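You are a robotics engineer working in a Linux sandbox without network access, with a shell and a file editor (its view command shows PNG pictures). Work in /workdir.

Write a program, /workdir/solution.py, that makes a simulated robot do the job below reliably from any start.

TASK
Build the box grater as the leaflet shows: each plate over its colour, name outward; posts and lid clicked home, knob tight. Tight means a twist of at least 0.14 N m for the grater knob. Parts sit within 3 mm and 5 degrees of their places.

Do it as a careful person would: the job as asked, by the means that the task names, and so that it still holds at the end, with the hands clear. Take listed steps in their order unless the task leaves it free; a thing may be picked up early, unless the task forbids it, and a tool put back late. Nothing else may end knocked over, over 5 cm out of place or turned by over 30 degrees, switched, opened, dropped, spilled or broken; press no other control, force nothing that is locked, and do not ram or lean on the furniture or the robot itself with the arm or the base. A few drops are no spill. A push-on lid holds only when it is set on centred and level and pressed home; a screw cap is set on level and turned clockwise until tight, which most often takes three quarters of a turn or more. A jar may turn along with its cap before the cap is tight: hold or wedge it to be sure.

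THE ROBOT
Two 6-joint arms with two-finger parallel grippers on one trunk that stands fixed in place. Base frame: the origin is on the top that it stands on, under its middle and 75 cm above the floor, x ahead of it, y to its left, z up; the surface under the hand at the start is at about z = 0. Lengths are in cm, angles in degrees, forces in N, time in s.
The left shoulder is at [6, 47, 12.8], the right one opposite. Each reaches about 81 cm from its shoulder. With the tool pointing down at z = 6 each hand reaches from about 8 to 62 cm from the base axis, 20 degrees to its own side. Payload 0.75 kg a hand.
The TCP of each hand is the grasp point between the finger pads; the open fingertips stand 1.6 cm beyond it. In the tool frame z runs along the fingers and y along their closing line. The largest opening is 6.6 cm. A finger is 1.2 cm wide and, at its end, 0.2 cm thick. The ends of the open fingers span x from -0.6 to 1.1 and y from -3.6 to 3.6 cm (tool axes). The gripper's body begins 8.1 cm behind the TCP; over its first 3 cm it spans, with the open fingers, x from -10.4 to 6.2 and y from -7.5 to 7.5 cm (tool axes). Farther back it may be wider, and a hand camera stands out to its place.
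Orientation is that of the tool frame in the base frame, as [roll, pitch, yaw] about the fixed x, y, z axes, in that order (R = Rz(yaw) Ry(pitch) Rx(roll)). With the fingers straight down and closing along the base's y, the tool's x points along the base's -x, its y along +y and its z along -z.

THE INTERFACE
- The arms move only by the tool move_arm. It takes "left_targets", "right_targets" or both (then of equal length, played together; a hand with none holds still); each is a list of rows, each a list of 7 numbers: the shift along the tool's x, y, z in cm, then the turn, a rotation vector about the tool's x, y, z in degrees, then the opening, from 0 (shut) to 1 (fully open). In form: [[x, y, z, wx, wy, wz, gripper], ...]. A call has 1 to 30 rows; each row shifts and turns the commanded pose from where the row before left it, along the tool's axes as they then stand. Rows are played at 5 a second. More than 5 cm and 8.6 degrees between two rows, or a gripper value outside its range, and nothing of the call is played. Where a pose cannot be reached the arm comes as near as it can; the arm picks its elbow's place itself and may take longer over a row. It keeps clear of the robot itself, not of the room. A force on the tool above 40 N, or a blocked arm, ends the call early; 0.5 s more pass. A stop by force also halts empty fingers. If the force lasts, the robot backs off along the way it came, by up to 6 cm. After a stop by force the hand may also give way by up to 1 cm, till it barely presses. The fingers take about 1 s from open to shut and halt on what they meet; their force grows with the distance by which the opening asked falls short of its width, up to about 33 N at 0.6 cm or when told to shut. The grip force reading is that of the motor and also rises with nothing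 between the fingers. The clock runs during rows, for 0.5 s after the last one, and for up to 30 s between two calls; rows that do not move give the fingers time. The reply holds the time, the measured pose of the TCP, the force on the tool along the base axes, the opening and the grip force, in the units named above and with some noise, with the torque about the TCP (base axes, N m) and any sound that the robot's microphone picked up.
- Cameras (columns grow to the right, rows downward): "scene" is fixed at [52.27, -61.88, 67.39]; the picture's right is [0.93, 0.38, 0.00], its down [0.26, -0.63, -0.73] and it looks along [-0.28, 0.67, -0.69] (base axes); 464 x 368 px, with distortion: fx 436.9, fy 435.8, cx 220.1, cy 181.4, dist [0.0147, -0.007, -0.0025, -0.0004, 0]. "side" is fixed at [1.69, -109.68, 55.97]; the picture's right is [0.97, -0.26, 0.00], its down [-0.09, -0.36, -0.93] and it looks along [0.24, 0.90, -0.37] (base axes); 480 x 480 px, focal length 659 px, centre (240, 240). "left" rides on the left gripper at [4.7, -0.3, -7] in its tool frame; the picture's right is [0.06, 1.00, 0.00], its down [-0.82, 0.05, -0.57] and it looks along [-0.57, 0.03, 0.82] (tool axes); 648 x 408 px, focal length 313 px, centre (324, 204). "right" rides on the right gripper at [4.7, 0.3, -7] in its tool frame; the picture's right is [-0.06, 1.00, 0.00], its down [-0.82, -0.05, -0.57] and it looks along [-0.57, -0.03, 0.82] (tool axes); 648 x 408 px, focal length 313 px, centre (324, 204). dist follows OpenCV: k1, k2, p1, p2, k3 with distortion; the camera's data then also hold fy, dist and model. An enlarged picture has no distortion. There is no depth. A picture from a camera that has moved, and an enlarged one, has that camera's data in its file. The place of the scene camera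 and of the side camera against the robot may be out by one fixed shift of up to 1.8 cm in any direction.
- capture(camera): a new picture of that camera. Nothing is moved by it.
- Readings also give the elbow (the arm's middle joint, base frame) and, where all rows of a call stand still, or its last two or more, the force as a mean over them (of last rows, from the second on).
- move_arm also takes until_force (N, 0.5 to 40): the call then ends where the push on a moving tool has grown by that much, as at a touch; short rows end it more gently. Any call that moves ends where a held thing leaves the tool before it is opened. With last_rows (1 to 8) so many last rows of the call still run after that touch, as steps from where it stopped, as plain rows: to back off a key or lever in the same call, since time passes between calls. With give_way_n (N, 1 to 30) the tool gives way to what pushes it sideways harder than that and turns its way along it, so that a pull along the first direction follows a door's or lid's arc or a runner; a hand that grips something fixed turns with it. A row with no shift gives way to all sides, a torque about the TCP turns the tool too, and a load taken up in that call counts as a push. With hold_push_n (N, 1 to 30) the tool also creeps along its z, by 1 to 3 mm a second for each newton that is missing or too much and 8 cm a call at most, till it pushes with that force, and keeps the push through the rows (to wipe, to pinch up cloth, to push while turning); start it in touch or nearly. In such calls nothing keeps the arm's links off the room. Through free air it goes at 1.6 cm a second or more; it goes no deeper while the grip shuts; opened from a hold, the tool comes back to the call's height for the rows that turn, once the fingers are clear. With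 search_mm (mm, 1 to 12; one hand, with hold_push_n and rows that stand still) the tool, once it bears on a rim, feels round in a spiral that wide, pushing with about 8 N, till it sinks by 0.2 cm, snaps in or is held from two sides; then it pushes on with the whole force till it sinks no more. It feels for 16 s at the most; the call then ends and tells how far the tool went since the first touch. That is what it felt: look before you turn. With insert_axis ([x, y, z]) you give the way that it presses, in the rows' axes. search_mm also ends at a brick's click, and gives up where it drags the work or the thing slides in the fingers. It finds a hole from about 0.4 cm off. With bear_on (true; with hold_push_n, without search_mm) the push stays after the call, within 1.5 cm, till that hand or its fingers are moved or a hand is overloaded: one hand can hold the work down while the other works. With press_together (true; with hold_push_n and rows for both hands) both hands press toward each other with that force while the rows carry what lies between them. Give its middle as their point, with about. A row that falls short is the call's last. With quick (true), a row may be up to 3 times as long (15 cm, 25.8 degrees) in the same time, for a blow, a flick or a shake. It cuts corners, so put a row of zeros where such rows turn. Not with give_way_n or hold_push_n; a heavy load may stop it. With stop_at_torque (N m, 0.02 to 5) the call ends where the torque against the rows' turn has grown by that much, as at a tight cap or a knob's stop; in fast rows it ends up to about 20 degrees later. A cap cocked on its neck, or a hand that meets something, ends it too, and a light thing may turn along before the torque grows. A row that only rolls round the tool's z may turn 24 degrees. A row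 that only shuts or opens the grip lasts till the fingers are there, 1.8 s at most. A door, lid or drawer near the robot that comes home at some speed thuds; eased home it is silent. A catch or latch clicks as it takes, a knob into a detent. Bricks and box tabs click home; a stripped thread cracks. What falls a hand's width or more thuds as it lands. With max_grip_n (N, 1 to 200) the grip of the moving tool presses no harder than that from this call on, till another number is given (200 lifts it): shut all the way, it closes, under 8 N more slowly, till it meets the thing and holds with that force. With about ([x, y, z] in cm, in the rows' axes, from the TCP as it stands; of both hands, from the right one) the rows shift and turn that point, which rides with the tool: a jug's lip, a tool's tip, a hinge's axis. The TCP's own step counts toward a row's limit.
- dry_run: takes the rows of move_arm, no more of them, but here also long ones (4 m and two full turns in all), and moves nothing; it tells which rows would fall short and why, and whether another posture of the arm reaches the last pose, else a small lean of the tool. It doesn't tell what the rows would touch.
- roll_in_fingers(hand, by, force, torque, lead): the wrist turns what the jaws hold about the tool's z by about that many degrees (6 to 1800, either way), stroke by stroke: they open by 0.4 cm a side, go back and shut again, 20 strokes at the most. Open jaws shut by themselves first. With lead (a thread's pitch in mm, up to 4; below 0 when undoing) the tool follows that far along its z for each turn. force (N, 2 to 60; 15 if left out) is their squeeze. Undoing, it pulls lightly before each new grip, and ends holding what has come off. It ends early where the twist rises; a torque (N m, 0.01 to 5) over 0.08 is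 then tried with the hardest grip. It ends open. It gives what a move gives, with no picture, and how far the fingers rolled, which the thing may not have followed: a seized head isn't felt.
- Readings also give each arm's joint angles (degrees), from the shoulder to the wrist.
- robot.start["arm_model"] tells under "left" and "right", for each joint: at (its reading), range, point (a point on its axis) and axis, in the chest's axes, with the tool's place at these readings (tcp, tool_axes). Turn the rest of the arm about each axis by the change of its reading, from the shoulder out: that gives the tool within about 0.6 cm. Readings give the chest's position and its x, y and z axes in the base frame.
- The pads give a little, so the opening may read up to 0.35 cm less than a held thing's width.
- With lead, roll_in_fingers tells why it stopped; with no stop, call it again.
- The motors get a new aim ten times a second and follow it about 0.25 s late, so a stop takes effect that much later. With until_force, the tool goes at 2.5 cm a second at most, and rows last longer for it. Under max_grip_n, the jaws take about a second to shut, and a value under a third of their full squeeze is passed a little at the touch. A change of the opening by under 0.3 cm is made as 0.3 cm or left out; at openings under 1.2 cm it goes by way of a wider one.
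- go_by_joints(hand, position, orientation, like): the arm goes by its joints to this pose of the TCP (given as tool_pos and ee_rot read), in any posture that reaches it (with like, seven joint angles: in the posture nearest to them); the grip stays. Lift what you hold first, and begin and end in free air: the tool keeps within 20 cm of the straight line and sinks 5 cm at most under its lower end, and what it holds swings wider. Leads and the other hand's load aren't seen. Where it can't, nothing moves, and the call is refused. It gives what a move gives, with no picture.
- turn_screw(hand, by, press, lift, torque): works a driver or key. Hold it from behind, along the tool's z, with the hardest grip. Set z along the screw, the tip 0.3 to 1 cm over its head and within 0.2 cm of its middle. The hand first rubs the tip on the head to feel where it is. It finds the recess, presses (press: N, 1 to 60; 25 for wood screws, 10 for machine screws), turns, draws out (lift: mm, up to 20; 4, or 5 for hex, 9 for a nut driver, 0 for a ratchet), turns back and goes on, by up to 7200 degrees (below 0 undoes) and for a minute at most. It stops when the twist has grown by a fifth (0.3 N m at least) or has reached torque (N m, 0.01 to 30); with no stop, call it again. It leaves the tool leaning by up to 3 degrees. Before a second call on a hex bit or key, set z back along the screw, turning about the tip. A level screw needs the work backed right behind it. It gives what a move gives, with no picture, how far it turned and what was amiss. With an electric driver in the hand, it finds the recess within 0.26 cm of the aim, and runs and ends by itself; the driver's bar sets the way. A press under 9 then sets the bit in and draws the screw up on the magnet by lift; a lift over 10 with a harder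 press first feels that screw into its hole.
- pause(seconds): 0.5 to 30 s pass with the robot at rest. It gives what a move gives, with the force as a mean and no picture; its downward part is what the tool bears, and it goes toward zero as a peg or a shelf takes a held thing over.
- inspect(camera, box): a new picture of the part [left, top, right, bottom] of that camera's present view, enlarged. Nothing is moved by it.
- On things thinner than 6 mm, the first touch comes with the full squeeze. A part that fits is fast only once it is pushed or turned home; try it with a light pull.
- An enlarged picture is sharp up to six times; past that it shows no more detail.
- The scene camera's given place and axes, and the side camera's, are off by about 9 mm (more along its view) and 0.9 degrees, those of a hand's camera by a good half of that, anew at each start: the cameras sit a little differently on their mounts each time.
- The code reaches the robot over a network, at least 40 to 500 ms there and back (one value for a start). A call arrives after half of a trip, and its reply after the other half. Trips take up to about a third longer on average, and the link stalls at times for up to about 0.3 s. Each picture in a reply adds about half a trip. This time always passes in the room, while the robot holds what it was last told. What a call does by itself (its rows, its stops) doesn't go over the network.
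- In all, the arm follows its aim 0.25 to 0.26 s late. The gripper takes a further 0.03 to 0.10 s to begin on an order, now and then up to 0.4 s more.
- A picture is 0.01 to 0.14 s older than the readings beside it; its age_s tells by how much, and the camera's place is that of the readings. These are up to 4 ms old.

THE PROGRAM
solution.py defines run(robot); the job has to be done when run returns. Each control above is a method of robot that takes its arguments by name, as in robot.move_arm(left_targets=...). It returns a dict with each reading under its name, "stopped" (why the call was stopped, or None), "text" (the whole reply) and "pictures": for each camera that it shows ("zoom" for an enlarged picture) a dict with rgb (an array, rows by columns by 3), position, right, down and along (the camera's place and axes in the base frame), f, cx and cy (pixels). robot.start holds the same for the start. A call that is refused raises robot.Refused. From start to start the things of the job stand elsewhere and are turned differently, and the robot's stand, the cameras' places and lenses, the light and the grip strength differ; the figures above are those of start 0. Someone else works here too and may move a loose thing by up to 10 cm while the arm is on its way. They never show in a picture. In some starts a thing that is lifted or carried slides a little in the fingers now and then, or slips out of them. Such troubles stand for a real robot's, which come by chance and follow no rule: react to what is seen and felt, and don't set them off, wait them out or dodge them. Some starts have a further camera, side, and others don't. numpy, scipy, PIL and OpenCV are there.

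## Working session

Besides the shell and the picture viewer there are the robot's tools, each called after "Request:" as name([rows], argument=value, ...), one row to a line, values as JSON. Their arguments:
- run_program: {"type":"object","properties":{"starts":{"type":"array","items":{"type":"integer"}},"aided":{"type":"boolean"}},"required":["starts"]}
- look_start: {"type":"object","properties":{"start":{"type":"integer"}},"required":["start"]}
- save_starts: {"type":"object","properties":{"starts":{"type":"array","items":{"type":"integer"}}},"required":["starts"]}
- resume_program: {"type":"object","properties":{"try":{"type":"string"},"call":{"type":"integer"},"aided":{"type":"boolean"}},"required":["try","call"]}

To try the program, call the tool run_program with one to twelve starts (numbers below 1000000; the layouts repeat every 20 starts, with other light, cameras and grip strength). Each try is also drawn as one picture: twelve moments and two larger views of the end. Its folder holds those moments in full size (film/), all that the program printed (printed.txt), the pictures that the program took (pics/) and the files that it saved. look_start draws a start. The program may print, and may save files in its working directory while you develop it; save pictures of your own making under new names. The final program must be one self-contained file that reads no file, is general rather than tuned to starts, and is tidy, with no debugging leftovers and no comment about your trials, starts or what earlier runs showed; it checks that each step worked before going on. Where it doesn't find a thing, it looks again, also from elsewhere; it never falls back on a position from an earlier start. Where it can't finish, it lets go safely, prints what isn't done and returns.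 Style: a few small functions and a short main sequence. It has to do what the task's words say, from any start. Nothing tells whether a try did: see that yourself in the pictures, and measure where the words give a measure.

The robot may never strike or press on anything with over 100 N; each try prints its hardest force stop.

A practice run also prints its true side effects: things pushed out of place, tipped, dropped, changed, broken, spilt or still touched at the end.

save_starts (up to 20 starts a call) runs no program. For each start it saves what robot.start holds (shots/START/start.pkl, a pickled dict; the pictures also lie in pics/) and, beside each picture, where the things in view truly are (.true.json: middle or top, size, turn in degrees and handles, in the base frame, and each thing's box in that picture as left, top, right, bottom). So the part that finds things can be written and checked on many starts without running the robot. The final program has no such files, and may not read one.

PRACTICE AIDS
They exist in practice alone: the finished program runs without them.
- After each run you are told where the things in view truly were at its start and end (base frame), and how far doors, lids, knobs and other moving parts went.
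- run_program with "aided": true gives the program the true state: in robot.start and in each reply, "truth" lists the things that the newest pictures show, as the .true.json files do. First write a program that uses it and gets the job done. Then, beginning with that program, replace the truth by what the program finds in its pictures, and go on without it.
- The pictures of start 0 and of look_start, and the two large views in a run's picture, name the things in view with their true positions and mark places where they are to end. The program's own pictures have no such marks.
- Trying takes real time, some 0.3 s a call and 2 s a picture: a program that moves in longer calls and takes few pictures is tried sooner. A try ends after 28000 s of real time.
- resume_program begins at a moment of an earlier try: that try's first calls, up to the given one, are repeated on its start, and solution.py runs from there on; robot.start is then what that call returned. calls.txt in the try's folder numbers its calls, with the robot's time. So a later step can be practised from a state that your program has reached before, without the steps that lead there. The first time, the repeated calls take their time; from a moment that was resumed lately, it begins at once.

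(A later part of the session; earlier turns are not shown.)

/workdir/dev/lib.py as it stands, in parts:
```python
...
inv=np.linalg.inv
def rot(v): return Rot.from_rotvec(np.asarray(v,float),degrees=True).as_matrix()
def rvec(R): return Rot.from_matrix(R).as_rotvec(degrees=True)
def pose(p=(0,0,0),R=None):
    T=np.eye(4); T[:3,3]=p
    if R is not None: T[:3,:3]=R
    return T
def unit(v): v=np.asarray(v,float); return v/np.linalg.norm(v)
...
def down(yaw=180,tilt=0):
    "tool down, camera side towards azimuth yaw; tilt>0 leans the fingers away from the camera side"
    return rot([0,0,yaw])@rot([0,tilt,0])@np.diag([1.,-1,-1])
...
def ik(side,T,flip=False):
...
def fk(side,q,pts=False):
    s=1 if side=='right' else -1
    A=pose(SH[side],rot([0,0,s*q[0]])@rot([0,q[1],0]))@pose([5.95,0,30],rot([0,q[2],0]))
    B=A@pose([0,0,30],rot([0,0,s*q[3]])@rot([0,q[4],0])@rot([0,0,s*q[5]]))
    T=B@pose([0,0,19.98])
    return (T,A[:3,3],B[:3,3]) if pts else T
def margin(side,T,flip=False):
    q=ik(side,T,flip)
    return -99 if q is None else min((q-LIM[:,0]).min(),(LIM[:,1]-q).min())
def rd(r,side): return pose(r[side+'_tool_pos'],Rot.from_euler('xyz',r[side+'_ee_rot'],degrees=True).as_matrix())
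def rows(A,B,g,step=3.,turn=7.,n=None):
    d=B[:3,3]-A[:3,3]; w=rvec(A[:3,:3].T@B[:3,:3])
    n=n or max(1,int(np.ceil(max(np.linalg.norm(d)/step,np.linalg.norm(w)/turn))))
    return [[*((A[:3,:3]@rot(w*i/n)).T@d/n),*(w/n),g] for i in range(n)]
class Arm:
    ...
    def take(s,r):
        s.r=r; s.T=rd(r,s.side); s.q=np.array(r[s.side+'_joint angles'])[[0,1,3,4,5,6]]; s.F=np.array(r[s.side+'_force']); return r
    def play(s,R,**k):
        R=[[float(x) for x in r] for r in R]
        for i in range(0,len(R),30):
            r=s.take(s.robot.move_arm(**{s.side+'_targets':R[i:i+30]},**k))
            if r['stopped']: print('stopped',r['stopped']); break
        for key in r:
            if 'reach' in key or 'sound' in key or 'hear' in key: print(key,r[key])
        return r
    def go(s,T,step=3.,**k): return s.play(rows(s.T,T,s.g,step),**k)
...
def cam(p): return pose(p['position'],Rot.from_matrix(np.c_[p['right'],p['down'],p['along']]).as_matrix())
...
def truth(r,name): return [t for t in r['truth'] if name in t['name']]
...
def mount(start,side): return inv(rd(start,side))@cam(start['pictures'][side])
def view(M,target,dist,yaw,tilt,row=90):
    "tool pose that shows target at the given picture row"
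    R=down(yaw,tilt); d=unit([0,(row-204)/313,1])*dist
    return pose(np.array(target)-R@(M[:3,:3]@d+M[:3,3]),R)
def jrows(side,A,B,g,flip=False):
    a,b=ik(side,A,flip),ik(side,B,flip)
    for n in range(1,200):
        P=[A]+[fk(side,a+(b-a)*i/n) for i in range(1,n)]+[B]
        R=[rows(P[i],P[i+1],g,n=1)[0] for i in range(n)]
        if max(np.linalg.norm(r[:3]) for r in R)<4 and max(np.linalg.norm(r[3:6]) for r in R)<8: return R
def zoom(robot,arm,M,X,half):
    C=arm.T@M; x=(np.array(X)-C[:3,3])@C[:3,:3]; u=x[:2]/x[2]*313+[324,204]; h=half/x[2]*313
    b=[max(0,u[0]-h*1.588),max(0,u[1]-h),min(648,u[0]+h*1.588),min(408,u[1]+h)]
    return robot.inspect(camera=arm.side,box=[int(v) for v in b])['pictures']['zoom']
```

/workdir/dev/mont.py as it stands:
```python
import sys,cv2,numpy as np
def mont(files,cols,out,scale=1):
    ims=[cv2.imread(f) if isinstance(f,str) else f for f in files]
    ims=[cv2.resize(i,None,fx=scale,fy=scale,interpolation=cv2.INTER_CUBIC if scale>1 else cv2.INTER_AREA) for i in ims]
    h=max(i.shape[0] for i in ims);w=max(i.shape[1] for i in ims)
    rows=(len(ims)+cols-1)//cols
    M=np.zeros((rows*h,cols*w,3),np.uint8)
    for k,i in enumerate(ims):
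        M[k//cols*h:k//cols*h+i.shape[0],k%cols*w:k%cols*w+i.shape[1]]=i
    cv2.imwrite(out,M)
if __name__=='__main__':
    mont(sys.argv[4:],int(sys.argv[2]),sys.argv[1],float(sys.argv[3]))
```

View /workdir/dev/m1.png

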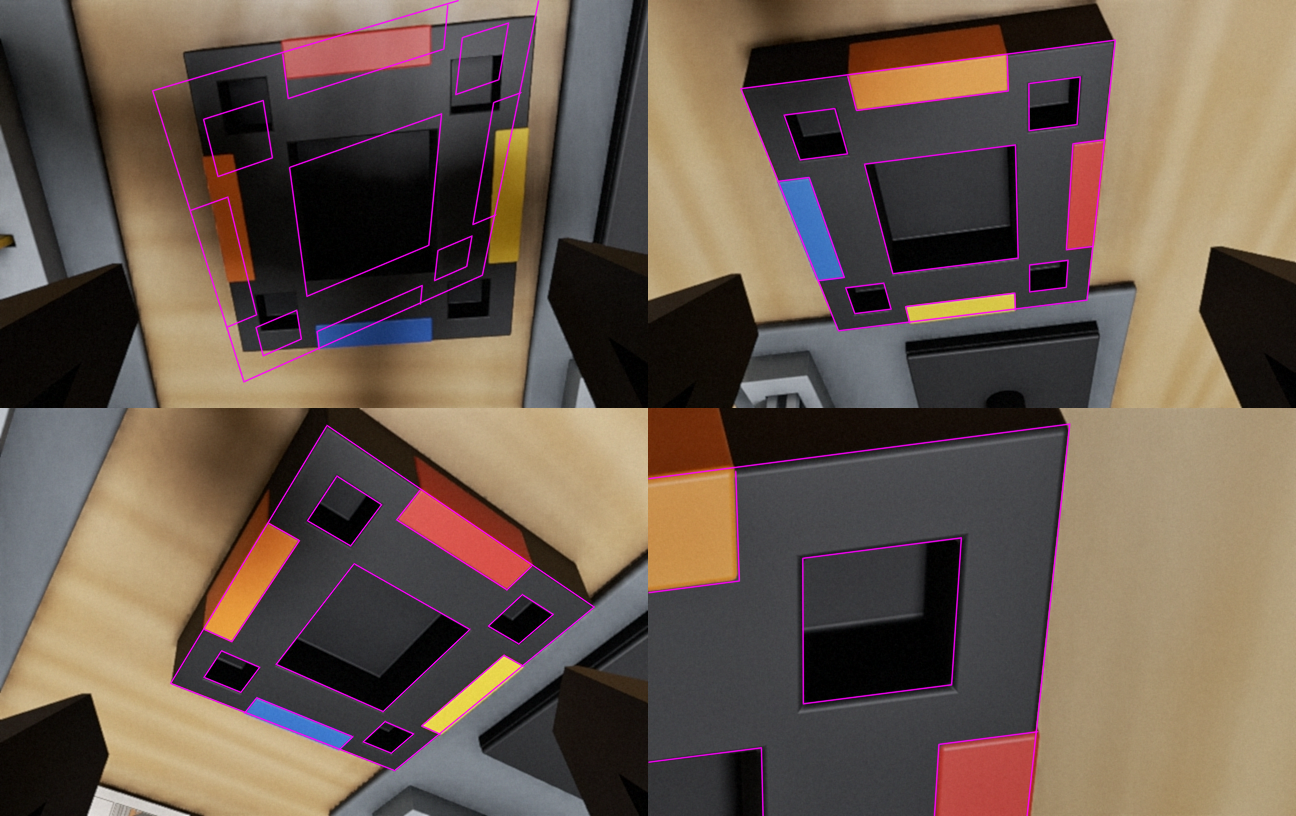

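```bash
cd /workdir; cat > dev/vis.py <<'E'
from lib import *
import cv2
def twist(x): return pose(x[:3],rot(x[3:]))
def untwist(T): return np.r_[T[:3,3],rvec(T[:3,:3])]
def apply(T,X): return np.asarray(X,float)@T[:3,:3].T+T[:3,3]
def spin(a,p=(0,0,0)): return pose(p,rot([0,0,a]))
def carry(T):
    "maps a small motion in a frame to the same motion in the frame in which that frame has the pose T"
    R=T[:3,:3]; A=np.zeros((6,6)); A[:3,:3]=A[3:,3:]=R; A[:3,3:]=np.radians(np.cross(T[:3,3],R.T).T); return A
def doubt(sig,at=np.eye(4)): A=carry(at); return A@np.diag(np.square(sig))@A.T
class View:
    def __init__(s,p,C=None,mask=None):
        s.rgb=p['rgb']; s.f=p['f']; s.c=np.array([p['cx'],p['cy']])-.5; s.C=cam(p) if C is None else C
        s.img=np.sqrt(s.rgb.astype(np.float32)+4); s.mask=mask
    def px(s,X):
        x=(X-s.C[:3,3])@s.C[:3,:3]; z=np.maximum(x[...,2:],.5); return x[...,:2]/z*s.f+s.c
    def inside(s,u,m=2):
        ok=((u>m)&(u<np.array(s.rgb.shape[1::-1])-1-m)).all(-1)
        if s.mask is not None: ok&=look(s.mask,(u-s.c)/s.f*313+[324,204])==0
        return ok
    def hue(s,h,w,sat,val=40):
        H,S,V=np.moveaxis(cv2.cvtColor(cv2.GaussianBlur(s.rgb,(0,0),1).astype(np.float32)/255,cv2.COLOR_RGB2HSV),-1,0)
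        return np.exp(-(((H-h+180)%360-180)/w)**4)*np.clip((S-sat)*8+.5,0,1)*np.clip(V*255/val-.5,0,1)
def look(m,u):
    u=np.rint(u).astype(int); return m[np.clip(u[...,1],0,m.shape[0]-1),np.clip(u[...,0],0,m.shape[1]-1)]
def loop(P): P=np.asarray(P,float); return list(zip(P,np.roll(P,-1,0)))
def rect(hx,hy,z,x=0,y=0): return loop([(x-hx,y-hy,z),(x+hx,y-hy,z),(x+hx,y+hy,z),(x-hx,y+hy,z)])
def ring(r,z,n=16): a=np.arange(n)*2*np.pi/n; return loop(np.c_[np.cos(a),np.sin(a),0*a]*r*1.013+[0,0,z])
def uprights(E,z): return [(a,[a[0],a[1],z]) for a,b in E]
def fourfold(E): return [apply(spin(90*k),e) for k in range(4) for e in E]
def block(hx,hy,z0,z1,x=0,y=0): return np.array([[1,0,0,-x-hx],[-1,0,0,x-hx],[0,1,0,-y-hy],[0,-1,0,y-hy],[0,0,1,-z1],[0,0,-1,z0]],float)
def drum(r,z0,z1): a=np.arange(12)*np.pi/6; return np.r_[np.c_[np.cos(a),np.sin(a),0*a,0*a-.96*r],[[0,0,1,-z1],[0,0,-1,z0]]]
class Shape:
    def __init__(s,edges,solids,drums=(),piece=1.5):
        s.E=np.array([(a+(b-a)*i/n,a+(b-a)*(i+1)/n) for a,b in np.array(edges,float) for n in [int(np.ceil(np.linalg.norm(b-a)/piece))] for i in range(n)])
        s.solids=list(solids)+[drum(*d) for d in drums]; s.drums=drums
    def edges(s,eye):
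        side=unit([-eye[1],eye[0],0]); E=[s.E]
        for r,z0,z1 in s.drums:
            c=r/np.hypot(*eye[:2]); n=unit([eye[0],eye[1],0])*c
            for p in (r*(n+side*np.sqrt(1-c*c)),r*(n-side*np.sqrt(1-c*c))) if c<1 else ():
                E.append([(p+[0,0,z0],p+[0,0,(z0+z1)/2]),(p+[0,0,(z0+z1)/2],p+[0,0,z1])])
        return np.concatenate(E)
    def at(s,T): return [P@inv(T) for P in s.solids]
def hidden(X,eye,solids,grow=-.01):
    out=np.zeros(len(X),bool)
    for P in solids:
        a=X@P[:,:3].T+P[:,3]-grow; d=(eye-X)@P[:,:3].T+1e-9; t=-a/d
        out|=np.maximum(np.where(d<0,t,0).max(1),0)<np.where(d>0,t,1).min(1).clip(None,1)
    return out
def seen(shape,v,T,others=()):
    eye=apply(inv(T),v.C[:3,3]); E=shape.edges(eye); W=apply(T,E); u=v.px(W); ok=v.inside(u).all(1)&(np.linalg.norm(u[:,1]-u[:,0],axis=1)>3)
    for f in (.15,.85):
        ok&=~hidden(E[:,0]*f+E[:,1]*(1-f),eye,shape.solids)&~hidden(W[:,0]*f+W[:,1]*(1-f),v.C[:3,3],others)
    return E[ok]
def trace(shape,v,T,cov,others,K=6):
    "for each visible piece of edge: how a motion shifts it, and the offsets (cm) and strengths of the edges near it"
    E=seen(shape,v,T,others)
    if not len(E): return np.zeros((0,6)),np.zeros((0,K)),np.zeros((0,K)),np.zeros(0)
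    m=E.mean(1); eye=apply(inv(T),v.C[:3,3]); n=np.cross(E[:,1]-E[:,0],m-eye); n/=np.linalg.norm(n,axis=1)[:,None]
    J=np.c_[n,np.radians(np.cross(m,n))]; pix=np.linalg.norm(m-eye,axis=1)/v.f
    reach=3*np.sqrt(np.einsum('ij,jk,ik->i',J,cov,J))+.08+2*pix
    step=max(.7*pix.mean(),reach.max()/60); s=np.arange(-reach.max()-2*step,reach.max()+2*step,step)
    f=np.linspace(.1,.9,9)[:,None,None]; X=(E[:,None,None,0]*f+E[:,None,None,1]*(1-f))+s[:,None]*n[:,None,None]
    u=v.px(apply(T,X)).astype(np.float32); blur=max(.8,.8*step/pix.mean(),.015/pix.mean())
    c=cv2.remap(cv2.GaussianBlur(v.img,(0,0),blur),u.reshape(-1,len(s),2),None,cv2.INTER_LINEAR,borderMode=cv2.BORDER_REPLICATE).reshape(len(E),9,len(s),3).mean(1)
    g=np.linalg.norm(c[:,2:]-c[:,:-2],axis=2)*blur*pix.mean()/step; a,b,d=g[:,:-2],g[:,1:-1],g[:,2:]; s=s[2:-2]
    w=b**2/(b**2+.3**2)*(b/(b+.6))**.5*((b>a)&(b>=d)&(abs(s)<reach[:,None]))
    at=s+step*np.clip(.5*(a-d)/np.minimum(a-2*b+d,-1e-6),-1,1); k=np.argsort(-w,1)[:,:K]
    return J,np.take_along_axis(at,k,1),np.take_along_axis(w,k,1),np.maximum(.03,.7*pix)
def fit(shape,views,T,cov,others=(),rounds=(1,.25,.06,0),tries=4000):
    rng=np.random.default_rng(0); x=np.zeros(6); info=inv(cov); post=cov; share=0; n=0
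    for k in rounds:
        J,at,w,sig=map(np.concatenate,zip(*[trace(shape,v,T@twist(x),cov*k*k,others) for v in views]))
        n=len(J)
        if n<4: return Fit(T,cov,0,n)
        wide=np.sqrt(np.einsum('ij,jk,ik->i',J,cov*k*k,J))
        def agree(D,s):
            return w*np.exp(-.5*((at-(D@J.T)[...,None])/s[:,None])**2)
        def score(D,s): return agree(D,s).max(2).sum(1)-.25*np.einsum('ij,jk,ik->i',D+x,info,D+x)
        D=np.r_[np.zeros((1,6)),rng.multivariate_normal(np.zeros(6),cov*k*k*1.3,int(tries*k))]
        D=D[np.r_[0,np.argsort(-score(D,np.hypot(sig,wide*.15)))[:60]]]
        for a in (.2,.15,.1,.07,.05,.03,.02,.01,0,0):
            s=np.hypot(sig,wide*a) ; p=agree(D,s*1.5)**2; p/=p.sum(2,keepdims=True)+.02
            W=p.sum(2)/s**2/2; post=inv(np.einsum('mi,ij,ik->mjk',W,J,J,optimize=True)+info)
            D=np.einsum('mjk,mk->mj',post,((p*at).sum(2)/s**2/2)@J-info@x)
        best=score(D,np.hypot(sig*1.5,wide*.05)).argmax(); x=untwist(twist(x)@twist(D[best])); post=post[best]
        share=(agree(D[best:best+1],sig*1.5).max(2)>.2).mean()
    return Fit(T@twist(x),post,share,n)
from collections import namedtuple
Fit=namedtuple('Fit','T cov share n')
def sweep(v,marks,poses):
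    "the pose at which the marks (points with a map of their look) agree best"
    P=np.array(poses); total=0
    for X,m in marks:
        u=v.px(np.einsum('pij,nj->pni',P[:,:3,:3],X)+P[:,None,:3,3]); total=total+(look(m,u)*v.inside(u)).mean(1)
    k=total.argmax(); return P[k],total[k]/len(marks)
def grid(c,r,step,yaws):
    o=np.arange(-r,r+.01,step); R=[rot([0,0,a]) for a in yaws]; return [pose(np.add(c,(x,y,0)),q) for x in o for y in o for q in R]
def patch(xs,ys,zs): return np.stack(np.meshgrid(xs,ys,zs),-1).reshape(-1,3).astype(float)
HUES={'blue':(216,20,.42),'yellow':(52,10,.5),'red':(358,14,.4),'orange':(26,10,.62),'green':(105,28,.45)}
SIDES=['blue','yellow','red','orange']
BASE=Shape(rect(6.6,6.6,2.95)+rect(3.02,3.02,2.95)+fourfold(rect(.94,.94,2.95,4.5,4.5)+[rect(.65,2.8,3.02,5.96)[i] for i in (0,2,3)]
   +[((6.6,y,2.9),(6.6,y,.4)) for y in (-2.8,2.8,6.58)]),[block(6.58,6.58,0,2.95)],piece=2)
def find_base(v,c,r=8,yaws=range(-12,13,6)):
    dark=np.clip(1.6-cv2.GaussianBlur(v.rgb,(0,0),1).max(2)/100,0,1)
    marks=[(apply(spin(90*k),patch([5.6,6.3],[-2,0,2],[3])),cv2.GaussianBlur(v.hue(*HUES[n]),(0,0),3)) for k,n in enumerate(SIDES)]
    marks+=[(patch([-5.5,-3.5,3.5,5.5],[-5.5,-3.5,3.5,5.5],[3]),dark),(np.concatenate([apply(spin(90*k),patch([4.2],[-2,0,2],[3])) for k in range(4)]),dark)]
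    return sweep(v,marks,grid([c[0],c[1],0],r,.5,yaws))
def overlay(v,items,others=()):
    im=np.ascontiguousarray(v.rgb[...,::-1])
    for k,(shape,T) in enumerate(items):
        for a,b in v.px(apply(T,seen(shape,v,T,others)))*16 if len(seen(shape,v,T,others)) else []:
            cv2.line(im,tuple(a.astype(int)),tuple(b.astype(int)),[(255,0,255),(255,255,0),(0,255,0)][min(k,2)],1,cv2.LINE_AA,4)
    return im
E
cat > solution.py <<'E'
import sys; sys.path.insert(0,'/workdir/dev')
from lib import *
def run(robot):
    L=Arm(robot,'left'); R=Arm(robot,'right'); S=robot.start
    M={s:mount(S,s) for s in ('left','right')}
    base=np.array(truth(S,'base')[0]['centre'])+[0,0,1.5]
    log=[]; rng=np.random.default_rng(1)
    def shot(A,n=1):
        p=robot.capture(camera=A.side)['pictures'][A.side] if n else None
        log.append((A.side,A.q,A.T,p,zoom(robot,A,M[A.side],base,10.5)))
    for A,O,park,yaws in ((R,L,[22,35,26],(140,330)),(L,R,[22,-33,26],(30,200))):
        O.play(jrows(O.side,O.T,pose(park,down(180)),1)); k=0
        while k<14:
            T=view(M[A.side],base,rng.uniform(29,36),rng.uniform(*yaws),rng.uniform(-10,40),110)
            if margin(A.side,T)<8 or T[2,3]<21 or T[0,3]<17: continue
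            A.play(jrows(A.side,A.T,T,1)); shot(A,k==0); k+=1
            if k==14:
                for j in range(6):
                    for d in (2,-4,2):
                        q=ik(A.side,A.T); q[j]+=d; A.go(fk(A.side,q)); 
                    shot(A,0)
                    for d in (-2,4,-2):
                        q=ik(A.side,A.T); q[j]+=d; A.go(fk(A.side,q)); 
                    shot(A,0)
    pickle.dump((truth(S,'base')[0],M,log),open('log.pkl','wb'))
E
```

```text
(no output)
```

Request:
run_program(starts=[0,2,3], aided=true)

```text
start 0: the program ran to its end; ended at 152 s after 156 calls; force stops 0; side effects: none; picture: runs/006_start0/film.png
truly, at the start (base frame, cm): grater base middle [31.0, -12.0, 1.5], turned -90.0 degrees; coarse grating plate middle [37.2, -29.6, 7.3], turned -90.0 degrees; medium grating plate middle [25.2, -29.6, 7.3], turned -90.0 degrees; fine grating plate middle [43.2, -29.6, 7.3], turned -90.0 degrees; zest grating plate middle [31.2, -29.6, 7.3], turned -90.0 degrees; grooved post middle [43.6, 16.3, 8.8], turned -89.0 degrees; grooved post middle [43.7, 11.3, 8.8], turned -89.0 degrees; grooved post middle [43.8, 6.3, 8.8], turned -89.0 degrees; grooved post middle [43.9, 1.3, 8.8], turned -89.0 degrees; grater lid middle [31.6, 9.8, 3.0], turned -3.0 degrees; grater knob middle [35.6, 26.7, 1.9], turned 64.0 degrees; grater frame board middle [35.2, 8.6, 1.4], turned -89.0 degrees; grater plate board middle [34.5, -33.6, 1.4], turned -90.0 degrees; grater leaflet middle [61.0, -13.1, 13.3], turned -91.0 degrees
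truly, at the end (base frame, cm): grater base middle [31.0, -12.0, 1.5], turned -90.0 degrees; coarse grating plate middle [37.2, -29.6, 7.3], turned -90.0 degrees; medium grating plate middle [25.2, -29.6, 7.3], turned -90.0 degrees; fine grating plate middle [43.2, -29.6, 7.3], turned -90.0 degrees; zest grating plate middle [31.2, -29.6, 7.3], turned -90.0 degrees; grooved post middle [43.6, 16.3, 8.8], turned -89.0 degrees; grooved post middle [43.7, 11.3, 8.8], turned -89.0 degrees; grooved post middle [43.8, 6.3, 8.8], turned -89.0 degrees; grooved post middle [43.9, 1.3, 8.8], turned -89.0 degrees; grater lid middle [31.6, 9.8, 3.0], turned -3.0 degrees; grater knob middle [35.6, 26.7, 1.9], turned 64.0 degrees; grater plate board middle [34.5, -33.6, 1.4], turned -90.0 degrees; grater frame board middle [35.2, 8.6, 1.4], turned -89.0 degrees; grater leaflet middle [61.0, -13.1, 13.3], turned -91.0 degrees
stopped stopped in row 10 (left hand): the arm was blocked (upper arm on something outside); the commanded pose is now the measured one
right hand out of reach, approached as far as the arm can row 15 (row 15: the arm would meet the robot's body; short by 1.7 cm and 8.0 degrees)
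right hand out of reach, approached as far as the arm can row 21 (row 21: the arm would meet the robot's body; short by 0.3 cm and 2.0 degrees)
right hand out of reach, approached as far as the arm can row 17 (row 17: the arm would meet the robot's body; short by 1.2 cm and 8.0 degrees)
right hand out of reach, approached as far as the arm can row 1 (row 1: the arm would meet the robot's body; short by 1.6 cm and 2.0 degrees)
left hand out of reach, approached as far as the arm can row 9 (row 9: the arm would meet the robot's body; short by 1.4 cm and 7.0 degrees)
left hand out of reach, approached as far as the arm can row 10 (row 10: the arm would meet the robot's body; short by 1.5 cm and 7.0 degrees)
left hand out of reach, approached as far as the arm can row 6 (row 6: the arm would meet the robot's body; short by 1.9 cm and 7.0 degrees)
left hand out of reach, approached as far as the arm can row 1 (row 1: the arm would meet the robot's body; short by 1.8 cm and 2.0 degrees)

start 2: the program ran to its end; ended at 121 s after 156 calls; force stops 0; side effects: none; picture: runs/006_start2/film.png
truly, at the start (base frame, cm): grater base middle [26.0, -7.0, 1.5], turned -90.0 degrees; coarse grating plate middle [32.6, -26.5, 7.3], turned -87.0 degrees; medium grating plate middle [20.6, -27.2, 7.3], turned -87.0 degrees; fine grating plate middle [38.5, -26.2, 7.3], turned -87.0 degrees; zest grating plate middle [26.6, -26.8, 7.3], turned -87.0 degrees; grooved post middle [38.0, 22.1, 8.8], turned -90.0 degrees; grooved post middle [38.0, 17.1, 8.8], turned -90.0 degrees; grooved post middle [38.0, 12.1, 8.8], turned -90.0 degrees; grooved post middle [38.0, 7.1, 8.8], turned -90.0 degrees; grater lid middle [24.5, 10.6, 3.0], turned -90.0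 degrees; grater knob middle [11.6, 32.8, 1.9], turned -150.0 degrees; grater frame board middle [29.5, 14.6, 1.4], turned -90.0 degrees; grater plate board middle [30.1, -30.6, 1.4], turned -87.0 degrees; grater leaflet middle [56.5, -4.1, 13.3], turned -89.0 degrees; checked towel middle [59.1, 40.4, 1.9], its own corners [[55.2, 50.6, 0.1], [49.8, 41.1, 0.1], [66.9, 35.1, 1.0], [67.2, 38.5, 0.1]], 22% lying open
truly, at the end (base frame, cm): grater base middle [26.0, -7.0, 1.5], turned -90.0 degrees; coarse grating plate middle [32.6, -26.5, 7.3], turned -87.0 degrees; medium grating plate middle [20.6, -27.2, 7.3], turned -87.0 degrees; fine grating plate middle [38.5, -26.2, 7.3], turned -87.0 degrees; zest grating plate middle [26.6, -26.8, 7.3], turned -87.0 degrees; grooved post middle [38.0, 22.1, 8.8], turned -90.0 degrees; grooved post middle [38.0, 17.1, 8.8], turned -90.0 degrees; grooved post middle [38.0, 12.1, 8.8], turned -90.0 degrees; grooved post middle [38.0, 7.1, 8.8], turned -90.0 degrees; grater lid middle [24.5, 10.6, 3.0], turned -90.0 degrees; grater knob middle [11.6, 32.8, 1.9], turned -150.0 degrees; grater frame board middle [29.5, 14.6, 1.4], turned -90.0 degrees; grater plate board middle [30.1, -30.6, 1.4], turned -87.0 degrees; grater leaflet middle [56.5, -4.1, 13.3], turned -89.0 degrees
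right hand out of reach, approached as far as the arm can row 3 (row 3: the arm would meet the robot's body; short by 0.9 cm and 6.0 degrees)
left hand out of reach, approached as far as the arm can row 12 (row 12: the arm would meet the robot's body; short by 3.8 cm and 3.0 degrees)
left hand out of reach, approached as far as the arm can row 12 (row 12: the arm would meet the robot's body; short by 0.4 cm and 2.0 degrees)

start 3: the program ran to its end; ended at 157 s after 156 calls; force stops 0; side effects: none; picture: runs/006_start3/film.png
truly, at the start (base frame, cm): grater base middle [31.0, -7.0, 1.5], turned -90.0 degrees; coarse grating plate middle [39.7, -25.8, 7.3], turned -90.0 degrees; medium grating plate middle [27.7, -25.8, 7.3], turned -90.0 degrees; fine grating plate middle [45.7, -25.9, 7.3], turned -90.0 degrees; zest grating plate middle [33.7, -25.8, 7.3], turned -90.0 degrees; grooved post middle [43.0, 22.1, 8.8], turned -90.0 degrees; grooved post middle [43.0, 17.1, 8.8], turned -90.0 degrees; grooved post middle [43.0, 12.1, 8.8], turned -90.0 degrees; grooved post middle [43.0, 7.1, 8.8], turned -90.0 degrees; grater lid middle [29.5, 10.6, 3.0], turned -90.0 degrees; grater knob middle [42.9, 33.5, 1.9], turned 43.0 degrees; grater frame board middle [34.5, 14.6, 1.4], turned -90.0 degrees; grater plate board middle [36.9, -29.8, 1.4], turned -90.0 degrees; grater leaflet middle [61.6, -9.2, 13.3], turned -89.0 degrees
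truly, at the end (base frame, cm): grater base middle [31.0, -7.0, 1.5], turned -90.0 degrees; coarse grating plate middle [39.7, -25.8, 7.3], turned -90.0 degrees; medium grating plate middle [27.7, -25.8, 7.3], turned -90.0 degrees; fine grating plate middle [45.7, -25.9, 7.3], turned -90.0 degrees; zest grating plate middle [33.7, -25.8, 7.3], turned -90.0 degrees; grooved post middle [43.0, 22.1, 8.8], turned -90.0 degrees; grooved post middle [43.0, 17.1, 8.8], turned -90.0 degrees; grooved post middle [43.0, 12.1, 8.8], turned -90.0 degrees; grooved post middle [43.0, 7.1, 8.8], turned -90.0 degrees; grater lid middle [29.5, 10.6, 3.0], turned -90.0 degrees; grater knob middle [42.9, 33.5, 1.9], turned 43.0 degrees; grater plate board middle [36.9, -29.8, 1.4], turned -90.0 degrees; grater frame board middle [34.5, 14.6, 1.4], turned -90.0 degrees; grater leaflet middle [61.6, -9.2, 13.3], turned -89.0 degrees
right hand out of reach, approached as far as the arm can row 14 (row 14: the arm would meet the robot's body; short by 0.9 cm and 4.0 degrees)
right hand out of reach, approached as far as the arm can row 16 (row 16: the arm would meet the robot's body; short by 0.9 cm and 6.0 degrees)
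left hand out of reach, approached as far as the arm can row 15 (row 15: the arm would meet the robot's body; short by 0.8 cm and 4.0 degrees)
left hand out of reach, approached as far as the arm can row 11 (row 11: the arm would meet the robot's body; short by 0.6 cm and 3.0 degrees)
left hand out of reach, approached as far as the arm can row 1 (row 1: the arm would meet the robot's body; short by 1.8 cm and 2.0 degrees)
```

```bash
cd /workdir; cat > dev/t4.py <<'E'
import sys,time; sys.path.insert(0,'dev')
from vis import *
from mont import mont
out={}
for s in (0,2,3):
    tb,M,log=pickle.load(open(f'runs/006_start{s}/log.pkl','rb')); B=spin(tb['yaw']+90,[*tb['centre'][:2],0]); ims=[]; out[s]=[]; t=time.time()
    for side,q,T,p,z in log:
        v=View(z); B0,sc=find_base(v,B[:3,3],4)
        F=fit(BASE,[v],B0,doubt([.4,.4,.8,4,4,4],pose([0,0,3])))
        F=fit(BASE,[v],F.T,doubt([.2,.2,.4,2,2,2],pose([0,0,3])),rounds=(1,.2,0))
        C=B@inv(F.T)@v.C; U=C@inv(M[side]); out[s].append((side,q,T,U,F.share))
        if s==3: print(side[0],q,U[:3,3]-T[:3,3],rvec(T[:3,:3].T@U[:3,:3]),'%.2f %.2f'%(sc,F.share))
        ims.append(overlay(v,[(BASE,F.T)]))
    print(time.time()-t,min(o[4] for o in out[s]))
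    if s==3: mont(ims[:4]+ims[26:31],3,'dev/m1.png',.7)
pickle.dump(out,open('dev/err.pkl','wb'))
E
python3 dev/t4.py
```

```text
10.787992715835571 0.9787234042553191
10.035718202590942 0.9767441860465116
r [ 53.4  24.7  46.5  -3.  109.  -87.3] [-0.14  0.1  -0.24] [-0.11  1.42 -0.66] 0.75 1.00
r [74.1  3.  78.1 -9.3 92.8 52.7] [0.55 0.28 0.08] [ 0.79 -0.59 -0.88] 0.84 1.00
r [ 73.1 -12.   98.3 -10.1  79.3  36.5] [0.54 0.29 0.13] [ 1.   -0.27 -1.33] 0.87 1.00
r [ 40.4   1.8  91.8  15.4  79.1 -64.7] [-0.09  0.34 -0.18] [ 0.16  1.79 -1.66] 0.78 1.00
r [ 48.1  12.1  70.2   4.9  94.9 -61.5] [-0.09  0.28 -0.16] [ 0.36  1.84 -1.  ] 0.70 1.00
r [ 74.   21.   57.1 -10.7 102.   85.9] [0.56 0.03 0.09] [ 0.07 -0.89 -0.66] 0.84 1.00
r [ 36.7  -3.7  89.2  15.   86.2 -60.1] [-0.    0.31 -0.21] [ 0.27  1.76 -1.33] 0.74 1.00
r [ 76.5  17.9  64.9 -15.6  98.7  72.8] [0.54 0.14 0.13] [ 0.25 -1.02 -0.84] 0.84 1.00
r [58.6 -3.6 96.9  0.5 73.9 -1.4] [ 0.33  0.38 -0.05] [ 1.12  0.59 -1.67] 0.92 1.00
r [ 58.5 -26.6 122.   -0.8  56.7   1.2] [0.27 0.32 0.02] [ 0.93  0.42 -1.82] 0.81 0.98
r [ 36.8  14.8  63.6  14.2 101.2 -86.2] [-0.27  0.2  -0.19] [-0.41  1.89 -1.  ] 0.67 0.99
r [ 47.2  15.8  59.3   4.2 103.5 -71.4] [-0.11  0.18 -0.17] [ 0.27  1.93 -0.57] 0.68 1.00
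r [ 76.5  19.7  55.2 -13.3 105.3  70.4] [0.55 0.12 0.1 ] [ 0.29 -0.81 -0.63] 0.85 1.00
r [ 73.9 -14.8 102.5 -11.   76.   35.1] [0.53 0.32 0.1 ] [ 0.94 -0.13 -1.65] 0.85 1.00
r [ 73.  -15.  103.1 -10.8  75.6  34.6] [0.54 0.4  0.14] [ 0.88 -0.2  -1.4 ] 0.86 1.00
r [ 73.8 -15.1 103.1 -10.9  75.7  34.6] [0.53 0.38 0.19] [ 0.94 -0.14 -1.35] 0.88 1.00
r [ 73.8 -16.  103.1 -10.8  76.1  34.6] [0.53 0.42 0.08] [ 1.   -0.13 -1.37] 0.86 1.00
r [ 73.8 -15.  103.3 -11.   75.9  34.6] [0.52 0.38 0.17] [ 0.92 -0.17 -1.43] 0.87 1.00
r [ 73.8 -15.3 102.6 -10.8  75.9  34.8] [0.55 0.39 0.14] [ 0.96 -0.17 -1.42] 0.84 1.00
r [ 73.7 -15.3 103.8 -10.9  75.9  34.8] [0.51 0.39 0.18] [ 0.89 -0.21 -1.36] 0.86 1.00
r [ 73.7 -15.3 103.7 -11.2  75.7  34.8] [0.51 0.38 0.17] [ 0.9  -0.13 -1.42] 0.84 1.00
r [ 73.7 -15.4 103.7 -10.5  75.6  34.8] [0.54 0.4  0.17] [ 0.99 -0.24 -1.44] 0.87 1.00
r [ 73.7 -15.4 103.4 -10.9  75.6  34.8] [0.5  0.36 0.18] [ 0.99 -0.19 -1.39] 0.87 1.00
r [ 73.6 -15.4 103.3 -10.6  76.2  34.4] [0.6  0.37 0.18] [ 1.06 -0.33 -1.46] 0.87 1.00
r [ 73.6 -15.4 103.2 -10.8  75.6  34. ] [0.52 0.39 0.16] [ 0.97 -0.23 -1.39] 0.85 1.00
r [ 73.6 -15.4 103.2 -10.9  75.9  35.1] [0.54 0.38 0.15] [ 0.98 -0.17 -1.55] 0.87 1.00
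l [ 61.5  35.8  35.3   2.1 104.6 -23.9] [0.56 0.13 0.  ] [-1.18 -0.06  0.08] 0.74 1.00
l [ 57.1  35.5  40.7   8.4  97.  -47.2] [ 0.59  0.06 -0.06] [-0.92  0.4   0.11] 0.66 1.00
l [70.  31.1 44.5 -4.1 96.5 26.4] [ 0.05  0.5  -0.05] [-0.91 -0.93  0.19] 0.82 1.00
l [74.  24.4 49.1 -7.  96.7 34. ] [-0.01  0.56 -0.08] [-0.8  -1.07  0.21] 0.82 1.00
l [74.1 24.1 53.9 -7.7 92.  35.7] [-0.04  0.48 -0.17] [-0.73 -1.15  0.36] 0.85 1.00
l [63.3 27.  46.6  1.4 97.4 -9.2] [0.41 0.3  0.  ] [-0.98 -0.33  0.43] 0.76 1.00
l [ 52.6  19.1  67.4  13.5  80.9 -44.8] [ 0.57  0.23 -0.16] [-0.8   0.29  0.42] 0.67 1.00
l [ 38.6  43.6  24.   28.9 109.5 -79.5] [ 0.76 -0.22 -0.15] [-0.32  0.59  0.02] 0.76 0.98
l [ 76.5  21.9  58.4 -10.2  89.1  39. ] [-0.1   0.5  -0.07] [-0.67 -1.25  0.27] 0.84 1.00
l [71.3 29.2 43.2 -4.9 99.  30. ] [-0.06  0.45 -0.01] [-0.63 -0.85  0.28] 0.83 0.99
l [ 36.2  11.1  83.9  31.7  75.6 -74.6] [ 0.63  0.21 -0.3 ] [-0.44  0.67  0.35] 0.72 1.00
l [ 58.3  18.2  62.5   6.5  86.9 -28.8] [ 0.56  0.3  -0.05] [-1.15  0.14  0.26] 0.73 1.00
l [ 50.9  28.2  53.2  15.5  89.6 -60. ] [ 0.67  0.05 -0.14] [-0.77  0.57  0.22] 0.73 1.00
l [ 76.6  28.9  51.  -12.1  91.8  41.3] [-0.12  0.5  -0.02] [-0.75 -1.12  0.28] 0.85 1.00
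l [ 74.8  29.1  50.3 -12.5  92.3  41.4] [-0.12  0.49  0.04] [-0.74 -1.05  0.36] 0.84 1.00
l [ 74.8  29.5  50.5 -12.4  91.6  41.8] [-0.11  0.51 -0.07] [-0.79 -1.08  0.32] 0.85 1.00
l [ 74.8  28.8  50.5 -12.4  91.8  41.8] [-0.1   0.45  0.01] [-0.63 -1.06  0.39] 0.83 1.00
l [ 74.6  30.2  50.7 -12.3  91.7  41.6] [-0.13  0.48 -0.  ] [-0.65 -1.07  0.39] 0.85 1.00
l [ 74.6  30.1  50.1 -12.4  91.8  41.7] [-0.14  0.52 -0.05] [-0.76 -1.01  0.35] 0.85 1.00
l [ 74.6  29.5  51.6 -12.4  91.5  41.7] [-0.13  0.49  0.04] [-0.65 -1.07  0.42] 0.85 1.00
l [ 74.6  29.5  50.9 -12.6  91.4  41.8] [-0.16  0.52  0.  ] [-0.69 -0.86  0.37] 0.85 1.00
l [ 74.6  29.4  50.7 -12.1  91.5  41.8] [-0.12  0.48  0.02] [-0.73 -1.06  0.42] 0.84 1.00
l [ 74.6  29.4  51.1 -12.4  91.2  41.9] [-0.12  0.48 -0.01] [-0.74 -1.05  0.36] 0.84 1.00
l [ 74.6  29.4  51.1 -12.5  91.7  41.9] [-0.15  0.46  0.02] [-0.67 -1.14  0.32] 0.84 1.00
l [ 74.6  29.4  50.7 -12.3  91.6  41.4] [-0.12  0.51 -0.  ] [-0.71 -1.11  0.25] 0.83 1.00
l [ 74.6  29.4  51.1 -12.4  91.2  42.1] [-0.15  0.49  0.01] [-0.66 -1.03  0.44] 0.84 1.00
11.405909776687622 0.9782608695652174
```

View /workdir/dev/m1.png

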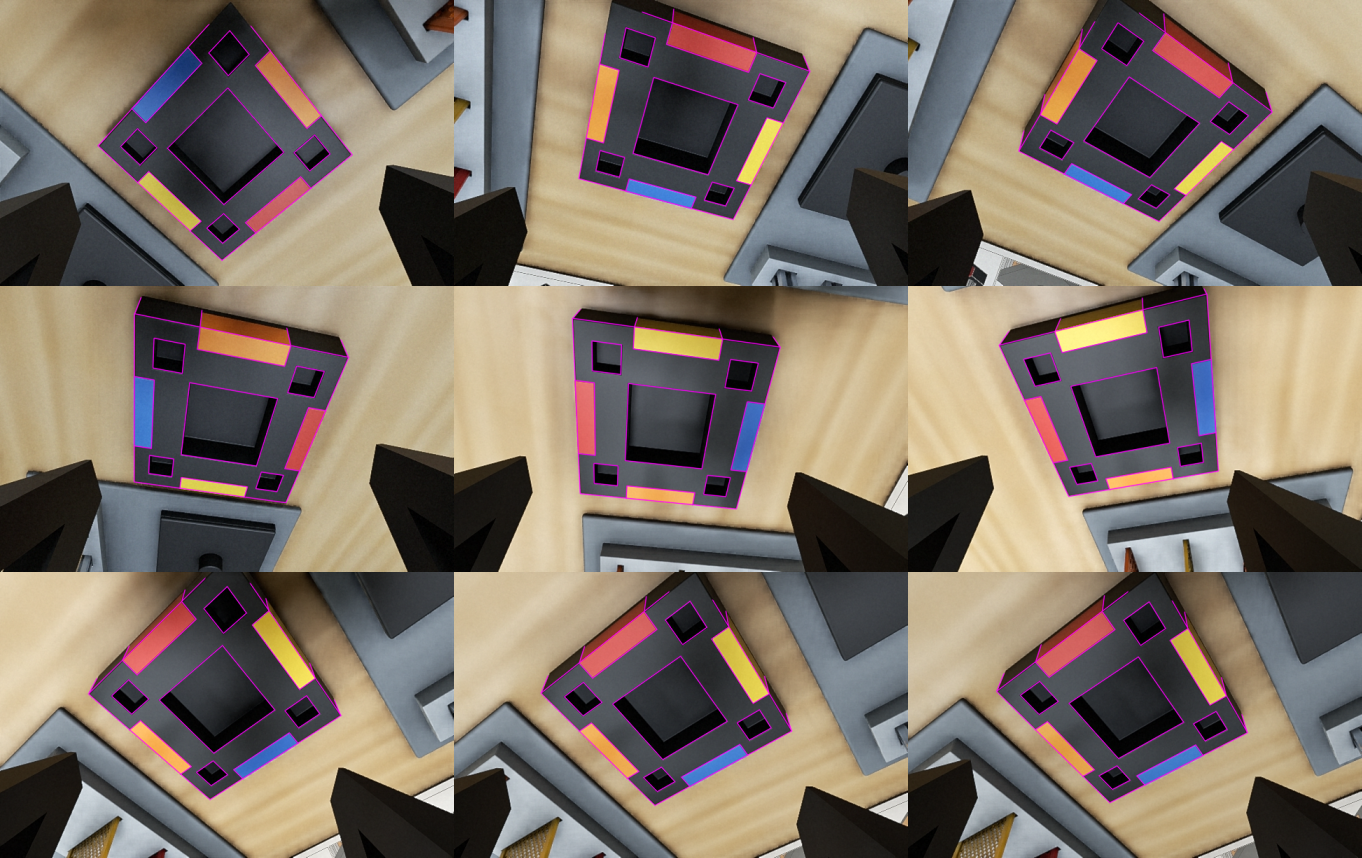

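```bash
cd /workdir; cat > dev/t5.py <<'E'
import sys,time; sys.path.insert(0,'dev')
from vis import *
from scipy.optimize import least_squares
out=pickle.load(open('dev/err.pkl','rb'))
def lever(side,q):
    T,el,w=fk(side,q,True); s=1 if side=='right' else -1
    A1=rot([0,0,s*q[0]]); ax=A1[:,1]; fa=unit(w-el); a5=unit(np.cross(fa,T[:3,2]))
    pts=[(SH[side]+el)/2,(el+w)/2,w+.45*(T[:3,3]-w)]; m=[.8,.9,.9]
    tq=lambda p,a,k: sum(np.cross(pts[i]-p,[0,0,-m[i]*9.8])@a/100 for i in range(k,3))
    return np.array([0,tq(SH[side],ax,0),tq(el,ax,1),tq(w,fa*s,2),tq(w,a5,2),0])
for s in out:
  for side in ('left','right'):
    D=[o for o in out[s] if o[0]==side]; Q=[ik(side,o[2]) for o in D]; G=[lever(side,q) for q in Q]
    for mode in (0,1,2):
        def f(x):
            r=[]
            for o,q,g in zip(D,Q,G):
                U=twist(x[18:24])@fk(side,q+x[:6]+g*x[12:18])@twist(x[6:12]); e=inv(o[3])@U; r.append(np.r_[(inv(o[3])@U@pose([0,0,22]))[:3,3]-[0,0,22],rvec(e[:3,:3])*.25])
            return np.r_[np.ravel(r)/.05,x[:6]/2,x[6:9]/.5,x[9:12]/.7,x[12:18]/(1e-4,.5,.5)[mode],x[18:24]/(np.array([.03,.03,.03,.01,.01,.3]) if mode<2 else np.array([.5,.5,.5,1,1,1]))]
        r=least_squares(f,np.zeros(24)); e=r.fun[:6*len(D)].reshape(-1,6)*.05*[1,1,1,4,4,4]
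        print(s,side[0],mode,'rms',e.std(0),'q',r.x[:6],'mnt',r.x[6:12],'flex',r.x[13:17],r.x[18:] if mode==2 else '')
E
python3 dev/t5.py
```

```text
0 l 0 rms [0.06 0.06 0.03 0.12 0.1  0.08] q [-0.63 -0.07  0.13 -0.71  2.09  1.82] mnt [-0.19  0.35 -0.09  0.38  0.11 -0.22] flex [-0.  0. -0.  0.] 
0 l 1 rms [0.06 0.06 0.03 0.13 0.1  0.08] q [-0.48  0.72 -0.5  -0.73  2.13  1.61] mnt [-0.23  0.41 -0.16  0.47  0.14 -0.2 ] flex [-0.05  0.04 -0.23  0.11] 
0 l 2 rms [0.06 0.06 0.03 0.12 0.09 0.08] q [-0.46  0.46 -0.07 -0.67  2.25  1.91] mnt [-0.22  0.37 -0.18  0.46  0.19 -0.23] flex [-0.02  0.    0.02  0.05] [ 0.25 -0.06 -0.01 -0.28 -0.29 -0.73]
0 r 0 rms [0.03 0.03 0.04 0.09 0.09 0.1 ] q [-0.75 -0.33  0.26  1.49  0.12 -1.13] mnt [ 0.33  0.38 -0.57 -0.56 -0.31 -0.14] flex [-0.  0. -0.  0.] 
0 r 1 rms [0.03 0.03 0.03 0.08 0.1  0.09] q [-0.72 -0.28 -0.99  1.5   0.25 -1.23] mnt [ 0.33  0.36 -0.5  -0.57 -0.3  -0.15] flex [ 0.01  0.25 -0.13  0.16] 
0 r 2 rms [0.03 0.03 0.03 0.08 0.09 0.09] q [-0.58 -0.22 -0.98  1.44  0.23 -1.19] mnt [ 0.34  0.38 -0.46 -0.51 -0.33 -0.15] flex [ 0.01  0.23 -0.2   0.2 ] [ 0.03 -0.03  0.08  0.02  0.12 -0.07]
2 l 0 rms [0.03 0.03 0.02 0.09 0.07 0.06] q [ 1.1  -0.25  0.35 -2.19 -1.38  5.59] mnt [-0.05 -0.12 -0.04  0.17 -0.2  -0.68] flex [-0.  0.  0.  0.] 
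2 l 1 rms [0.03 0.03 0.02 0.09 0.07 0.06] q [ 1.13 -0.12 -0.05 -2.18 -1.29  5.55] mnt [-0.06 -0.1  -0.01  0.18 -0.25 -0.68] flex [-0.01  0.06  0.14  0.14] 
2 l 2 rms [0.03 0.03 0.02 0.09 0.08 0.05] q [ 0.98 -0.19 -0.11 -2.21 -1.17  5.33] mnt [-0.08 -0.06 -0.18  0.2  -0.21 -0.65] flex [-0.    0.05 -0.02  0.05] [-0.16 -0.16 -0.22 -0.03  0.08  0.23]
2 r 0 rms [0.03 0.03 0.03 0.06 0.1  0.06] q [ 0.26  0.09 -0.05 -0.   -0.58  0.81] mnt [-0.26  0.21  0.46  0.18  0.44  0.1 ] flex [ 0. -0. -0.  0.] 
2 r 1 rms [0.03 0.03 0.03 0.07 0.09 0.07] q [ 0.24 -0.17 -0.15 -0.   -0.66  0.88] mnt [-0.27  0.22  0.45  0.18  0.48  0.11] flex [ 0.03  0.07 -0.02  0.02] 
2 r 2 rms [0.03 0.03 0.02 0.06 0.07 0.06] q [ 0.14 -0.01  0.2   0.1  -0.6   0.96] mnt [-0.27  0.22  0.36  0.11  0.49  0.12] flex [ 0.02 -0.03  0.01  0.06] [ 0.02 -0.03 -0.16  0.04 -0.28  0.09]
3 l 0 rms [0.04 0.05 0.04 0.08 0.12 0.08] q [ 0.39  0.13  0.3  -0.86 -0.62  0.03] mnt [ 0.36  0.52 -0.27 -0.25 -0.28 -0.  ] flex [-0.  0. -0.  0.] 
3 l 1 rms [0.04 0.05 0.04 0.09 0.11 0.07] q [ 0.47  0.37 -1.7  -0.89 -0.48 -0.05] mnt [ 0.36  0.55 -0.26 -0.2  -0.26  0.01] flex [-0.    0.41 -0.1   0.02] 
3 l 2 rms [0.04 0.05 0.03 0.08 0.08 0.07] q [ 0.25  0.49 -1.12 -0.8  -0.47 -0.12] mnt [ 0.32  0.62 -0.34  0.   -0.21  0.01] flex [-0.01  0.3   0.05  0.04] [-0.07 -0.12 -0.11 -0.09 -0.37  0.12]
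3 r 0 rms [0.04 0.04 0.04 0.06 0.12 0.1 ] q [ 0.5   0.17 -0.33 -1.51  0.35 -0.45] mnt [-0.38  0.09  0.17 -0.14  0.44 -0.06] flex [ 0.  0. -0.  0.] 
3 r 1 rms [0.04 0.04 0.04 0.06 0.12 0.1 ] q [ 0.52  0.16 -1.25 -1.51  0.49 -0.52] mnt [-0.37  0.08  0.27 -0.16  0.43 -0.06] flex [0.01 0.17 0.06 0.28] 
3 r 2 rms [0.04 0.04 0.03 0.05 0.1  0.1 ] q [ 0.55 -0.02 -0.94 -1.61  0.47 -0.64] mnt [-0.35  0.09  0.19 -0.06  0.38 -0.08] flex [-0.    0.1  -0.15  0.2 ] [-0.07  0.07 -0.11 -0.11  0.34 -0.07]
```

```bash
cd /workdir; cat > solution.py <<'E'
import sys; sys.path.insert(0,'/workdir/dev')
from lib import *
def run(robot):
    A={s:Arm(robot,s) for s in ('left','right')}
    C={s:A[s].T for s in A}
    log=[]
    def go(Ts,tag,still=0):
        n=max(len(rows(C[s],Ts[s],1)) for s in A)
        r=robot.move_arm(**{s+'_targets':[[float(x) for x in w] for w in rows(C[s],Ts[s],1,n=n)+[[0]*6+[1]]*still] for s in A})
        if r['stopped']: print(r['text'])
        for s in A: A[s].take(r); C[s]=Ts[s]
        r.pop('pictures'); log.append((tag,dict(C),r))
    P={'left':pose([30,8,24],down(130,35)),'right':pose([28,-16,26],down(230,20))}
    go(P,'move'); u={s:ik(s,P[s]) for s in A}
    for j in range(6):
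        for st,n in ((1.5,1),(.06,14),(-1.5,1),(-.06,6)):
            for i in range(n):
                for s in A: u[s][j]+=st
                go({s:fk(s,u[s]) for s in A},j)
    for k in range(6):
        for st in (1.5,-1.5):
            for s in A: u[s]+=st
            go({s:fk(s,u[s]) for s in A},'rep')
    for k in range(3): go(dict(C),'rep',10)
    pickle.dump(log,open('log.pkl','wb'))
E
cat > dev/t2.py <<'E'
import sys,glob; sys.path.insert(0,'dev')
from lib import *
log=pickle.load(open(sorted(glob.glob('runs/*/log.pkl'))[-1],'rb'))
for side in ('left','right'):
    Q=np.array([ik(side,rd(r,side)) for t,C,r in log]); U=np.array([ik(side,C[side]) for t,C,r in log]); tg=[l[0] for l in log]
    for j in range(6):
        k=np.array([i for i,t in enumerate(tg) if t==j])
        print(side[0],j,'u-q',np.rint((U-Q)[k,j]*100).astype(int),'others',np.rint(np.ptp(Q[k],axis=0)*100).astype(int))
    k=[i for i,t in enumerate(tg) if t=='rep']; print(np.rint((U-Q)[k].T*100).astype(int))
E
```

```text
(no output)
```

Request:
run_program(starts=[1])

```text
start 1: the program ran to its end; ended at 159 s after 148 calls; force stops 0; side effects: none; picture: runs/007_start1/film.png
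truly, at the start (base frame, cm): grater base middle [31.0, -12.0, 1.5], turned -90.0 degrees; coarse grating plate middle [38.5, -30.5, 7.3], turned -92.0 degrees; medium grating plate middle [26.5, -30.0, 7.3], turned -92.0 degrees; fine grating plate middle [44.5, -30.8, 7.3], turned -92.0 degrees; zest grating plate middle [32.5, -30.3, 7.3], turned -92.0 degrees; grooved post middle [43.0, 17.1, 8.8], turned -90.0 degrees; grooved post middle [43.0, 12.1, 8.8], turned -90.0 degrees; grooved post middle [43.0, 7.1, 8.8], turned -90.0 degrees; grooved post middle [43.0, 2.1, 8.8], turned -90.0 degrees; grater lid middle [31.3, 15.0, 3.0], turned -171.0 degrees; grater knob middle [43.7, 29.5, 1.9], turned -2.0 degrees; grater frame board middle [34.5, 9.6, 1.4], turned -90.0 degrees; grater plate board middle [35.6, -34.4, 1.4], turned -92.0 degrees; grater leaflet middle [61.6, -14.1, 13.3], turned -89.0 degrees; checked towel middle [64.1, 35.4, 1.9], its own corners [[60.2, 45.6, 0.1], [54.9, 36.1, 0.1], [71.9, 30.1, 1.0], [72.2, 33.5, 0.1]], 22% lying open
truly, at the end (base frame, cm): grater base middle [31.0, -12.0, 1.5], turned -90.0 degrees; coarse grating plate middle [38.5, -30.5, 7.3], turned -92.0 degrees; medium grating plate middle [26.5, -30.0, 7.3], turned -92.0 degrees; fine grating plate middle [44.5, -30.8, 7.3], turned -92.0 degrees; zest grating plate middle [32.5, -30.3, 7.3], turned -92.0 degrees; grooved post middle [43.0, 17.1, 8.8], turned -90.0 degrees; grooved post middle [43.0, 12.1, 8.8], turned -90.0 degrees; grooved post middle [43.0, 7.1, 8.8], turned -90.0 degrees; grooved post middle [43.0, 2.1, 8.8], turned -90.0 degrees; grater lid middle [31.3, 15.0, 3.0], turned -171.0 degrees; grater knob middle [43.7, 29.5, 1.9], turned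 -2.0 degrees; grater frame board middle [34.5, 9.6, 1.4], turned -90.0 degrees; grater plate board middle [35.6, -34.4, 1.4], turned -92.0 degrees; grater leaflet middle [61.6, -14.1, 13.3], turned -89.0 degrees
```

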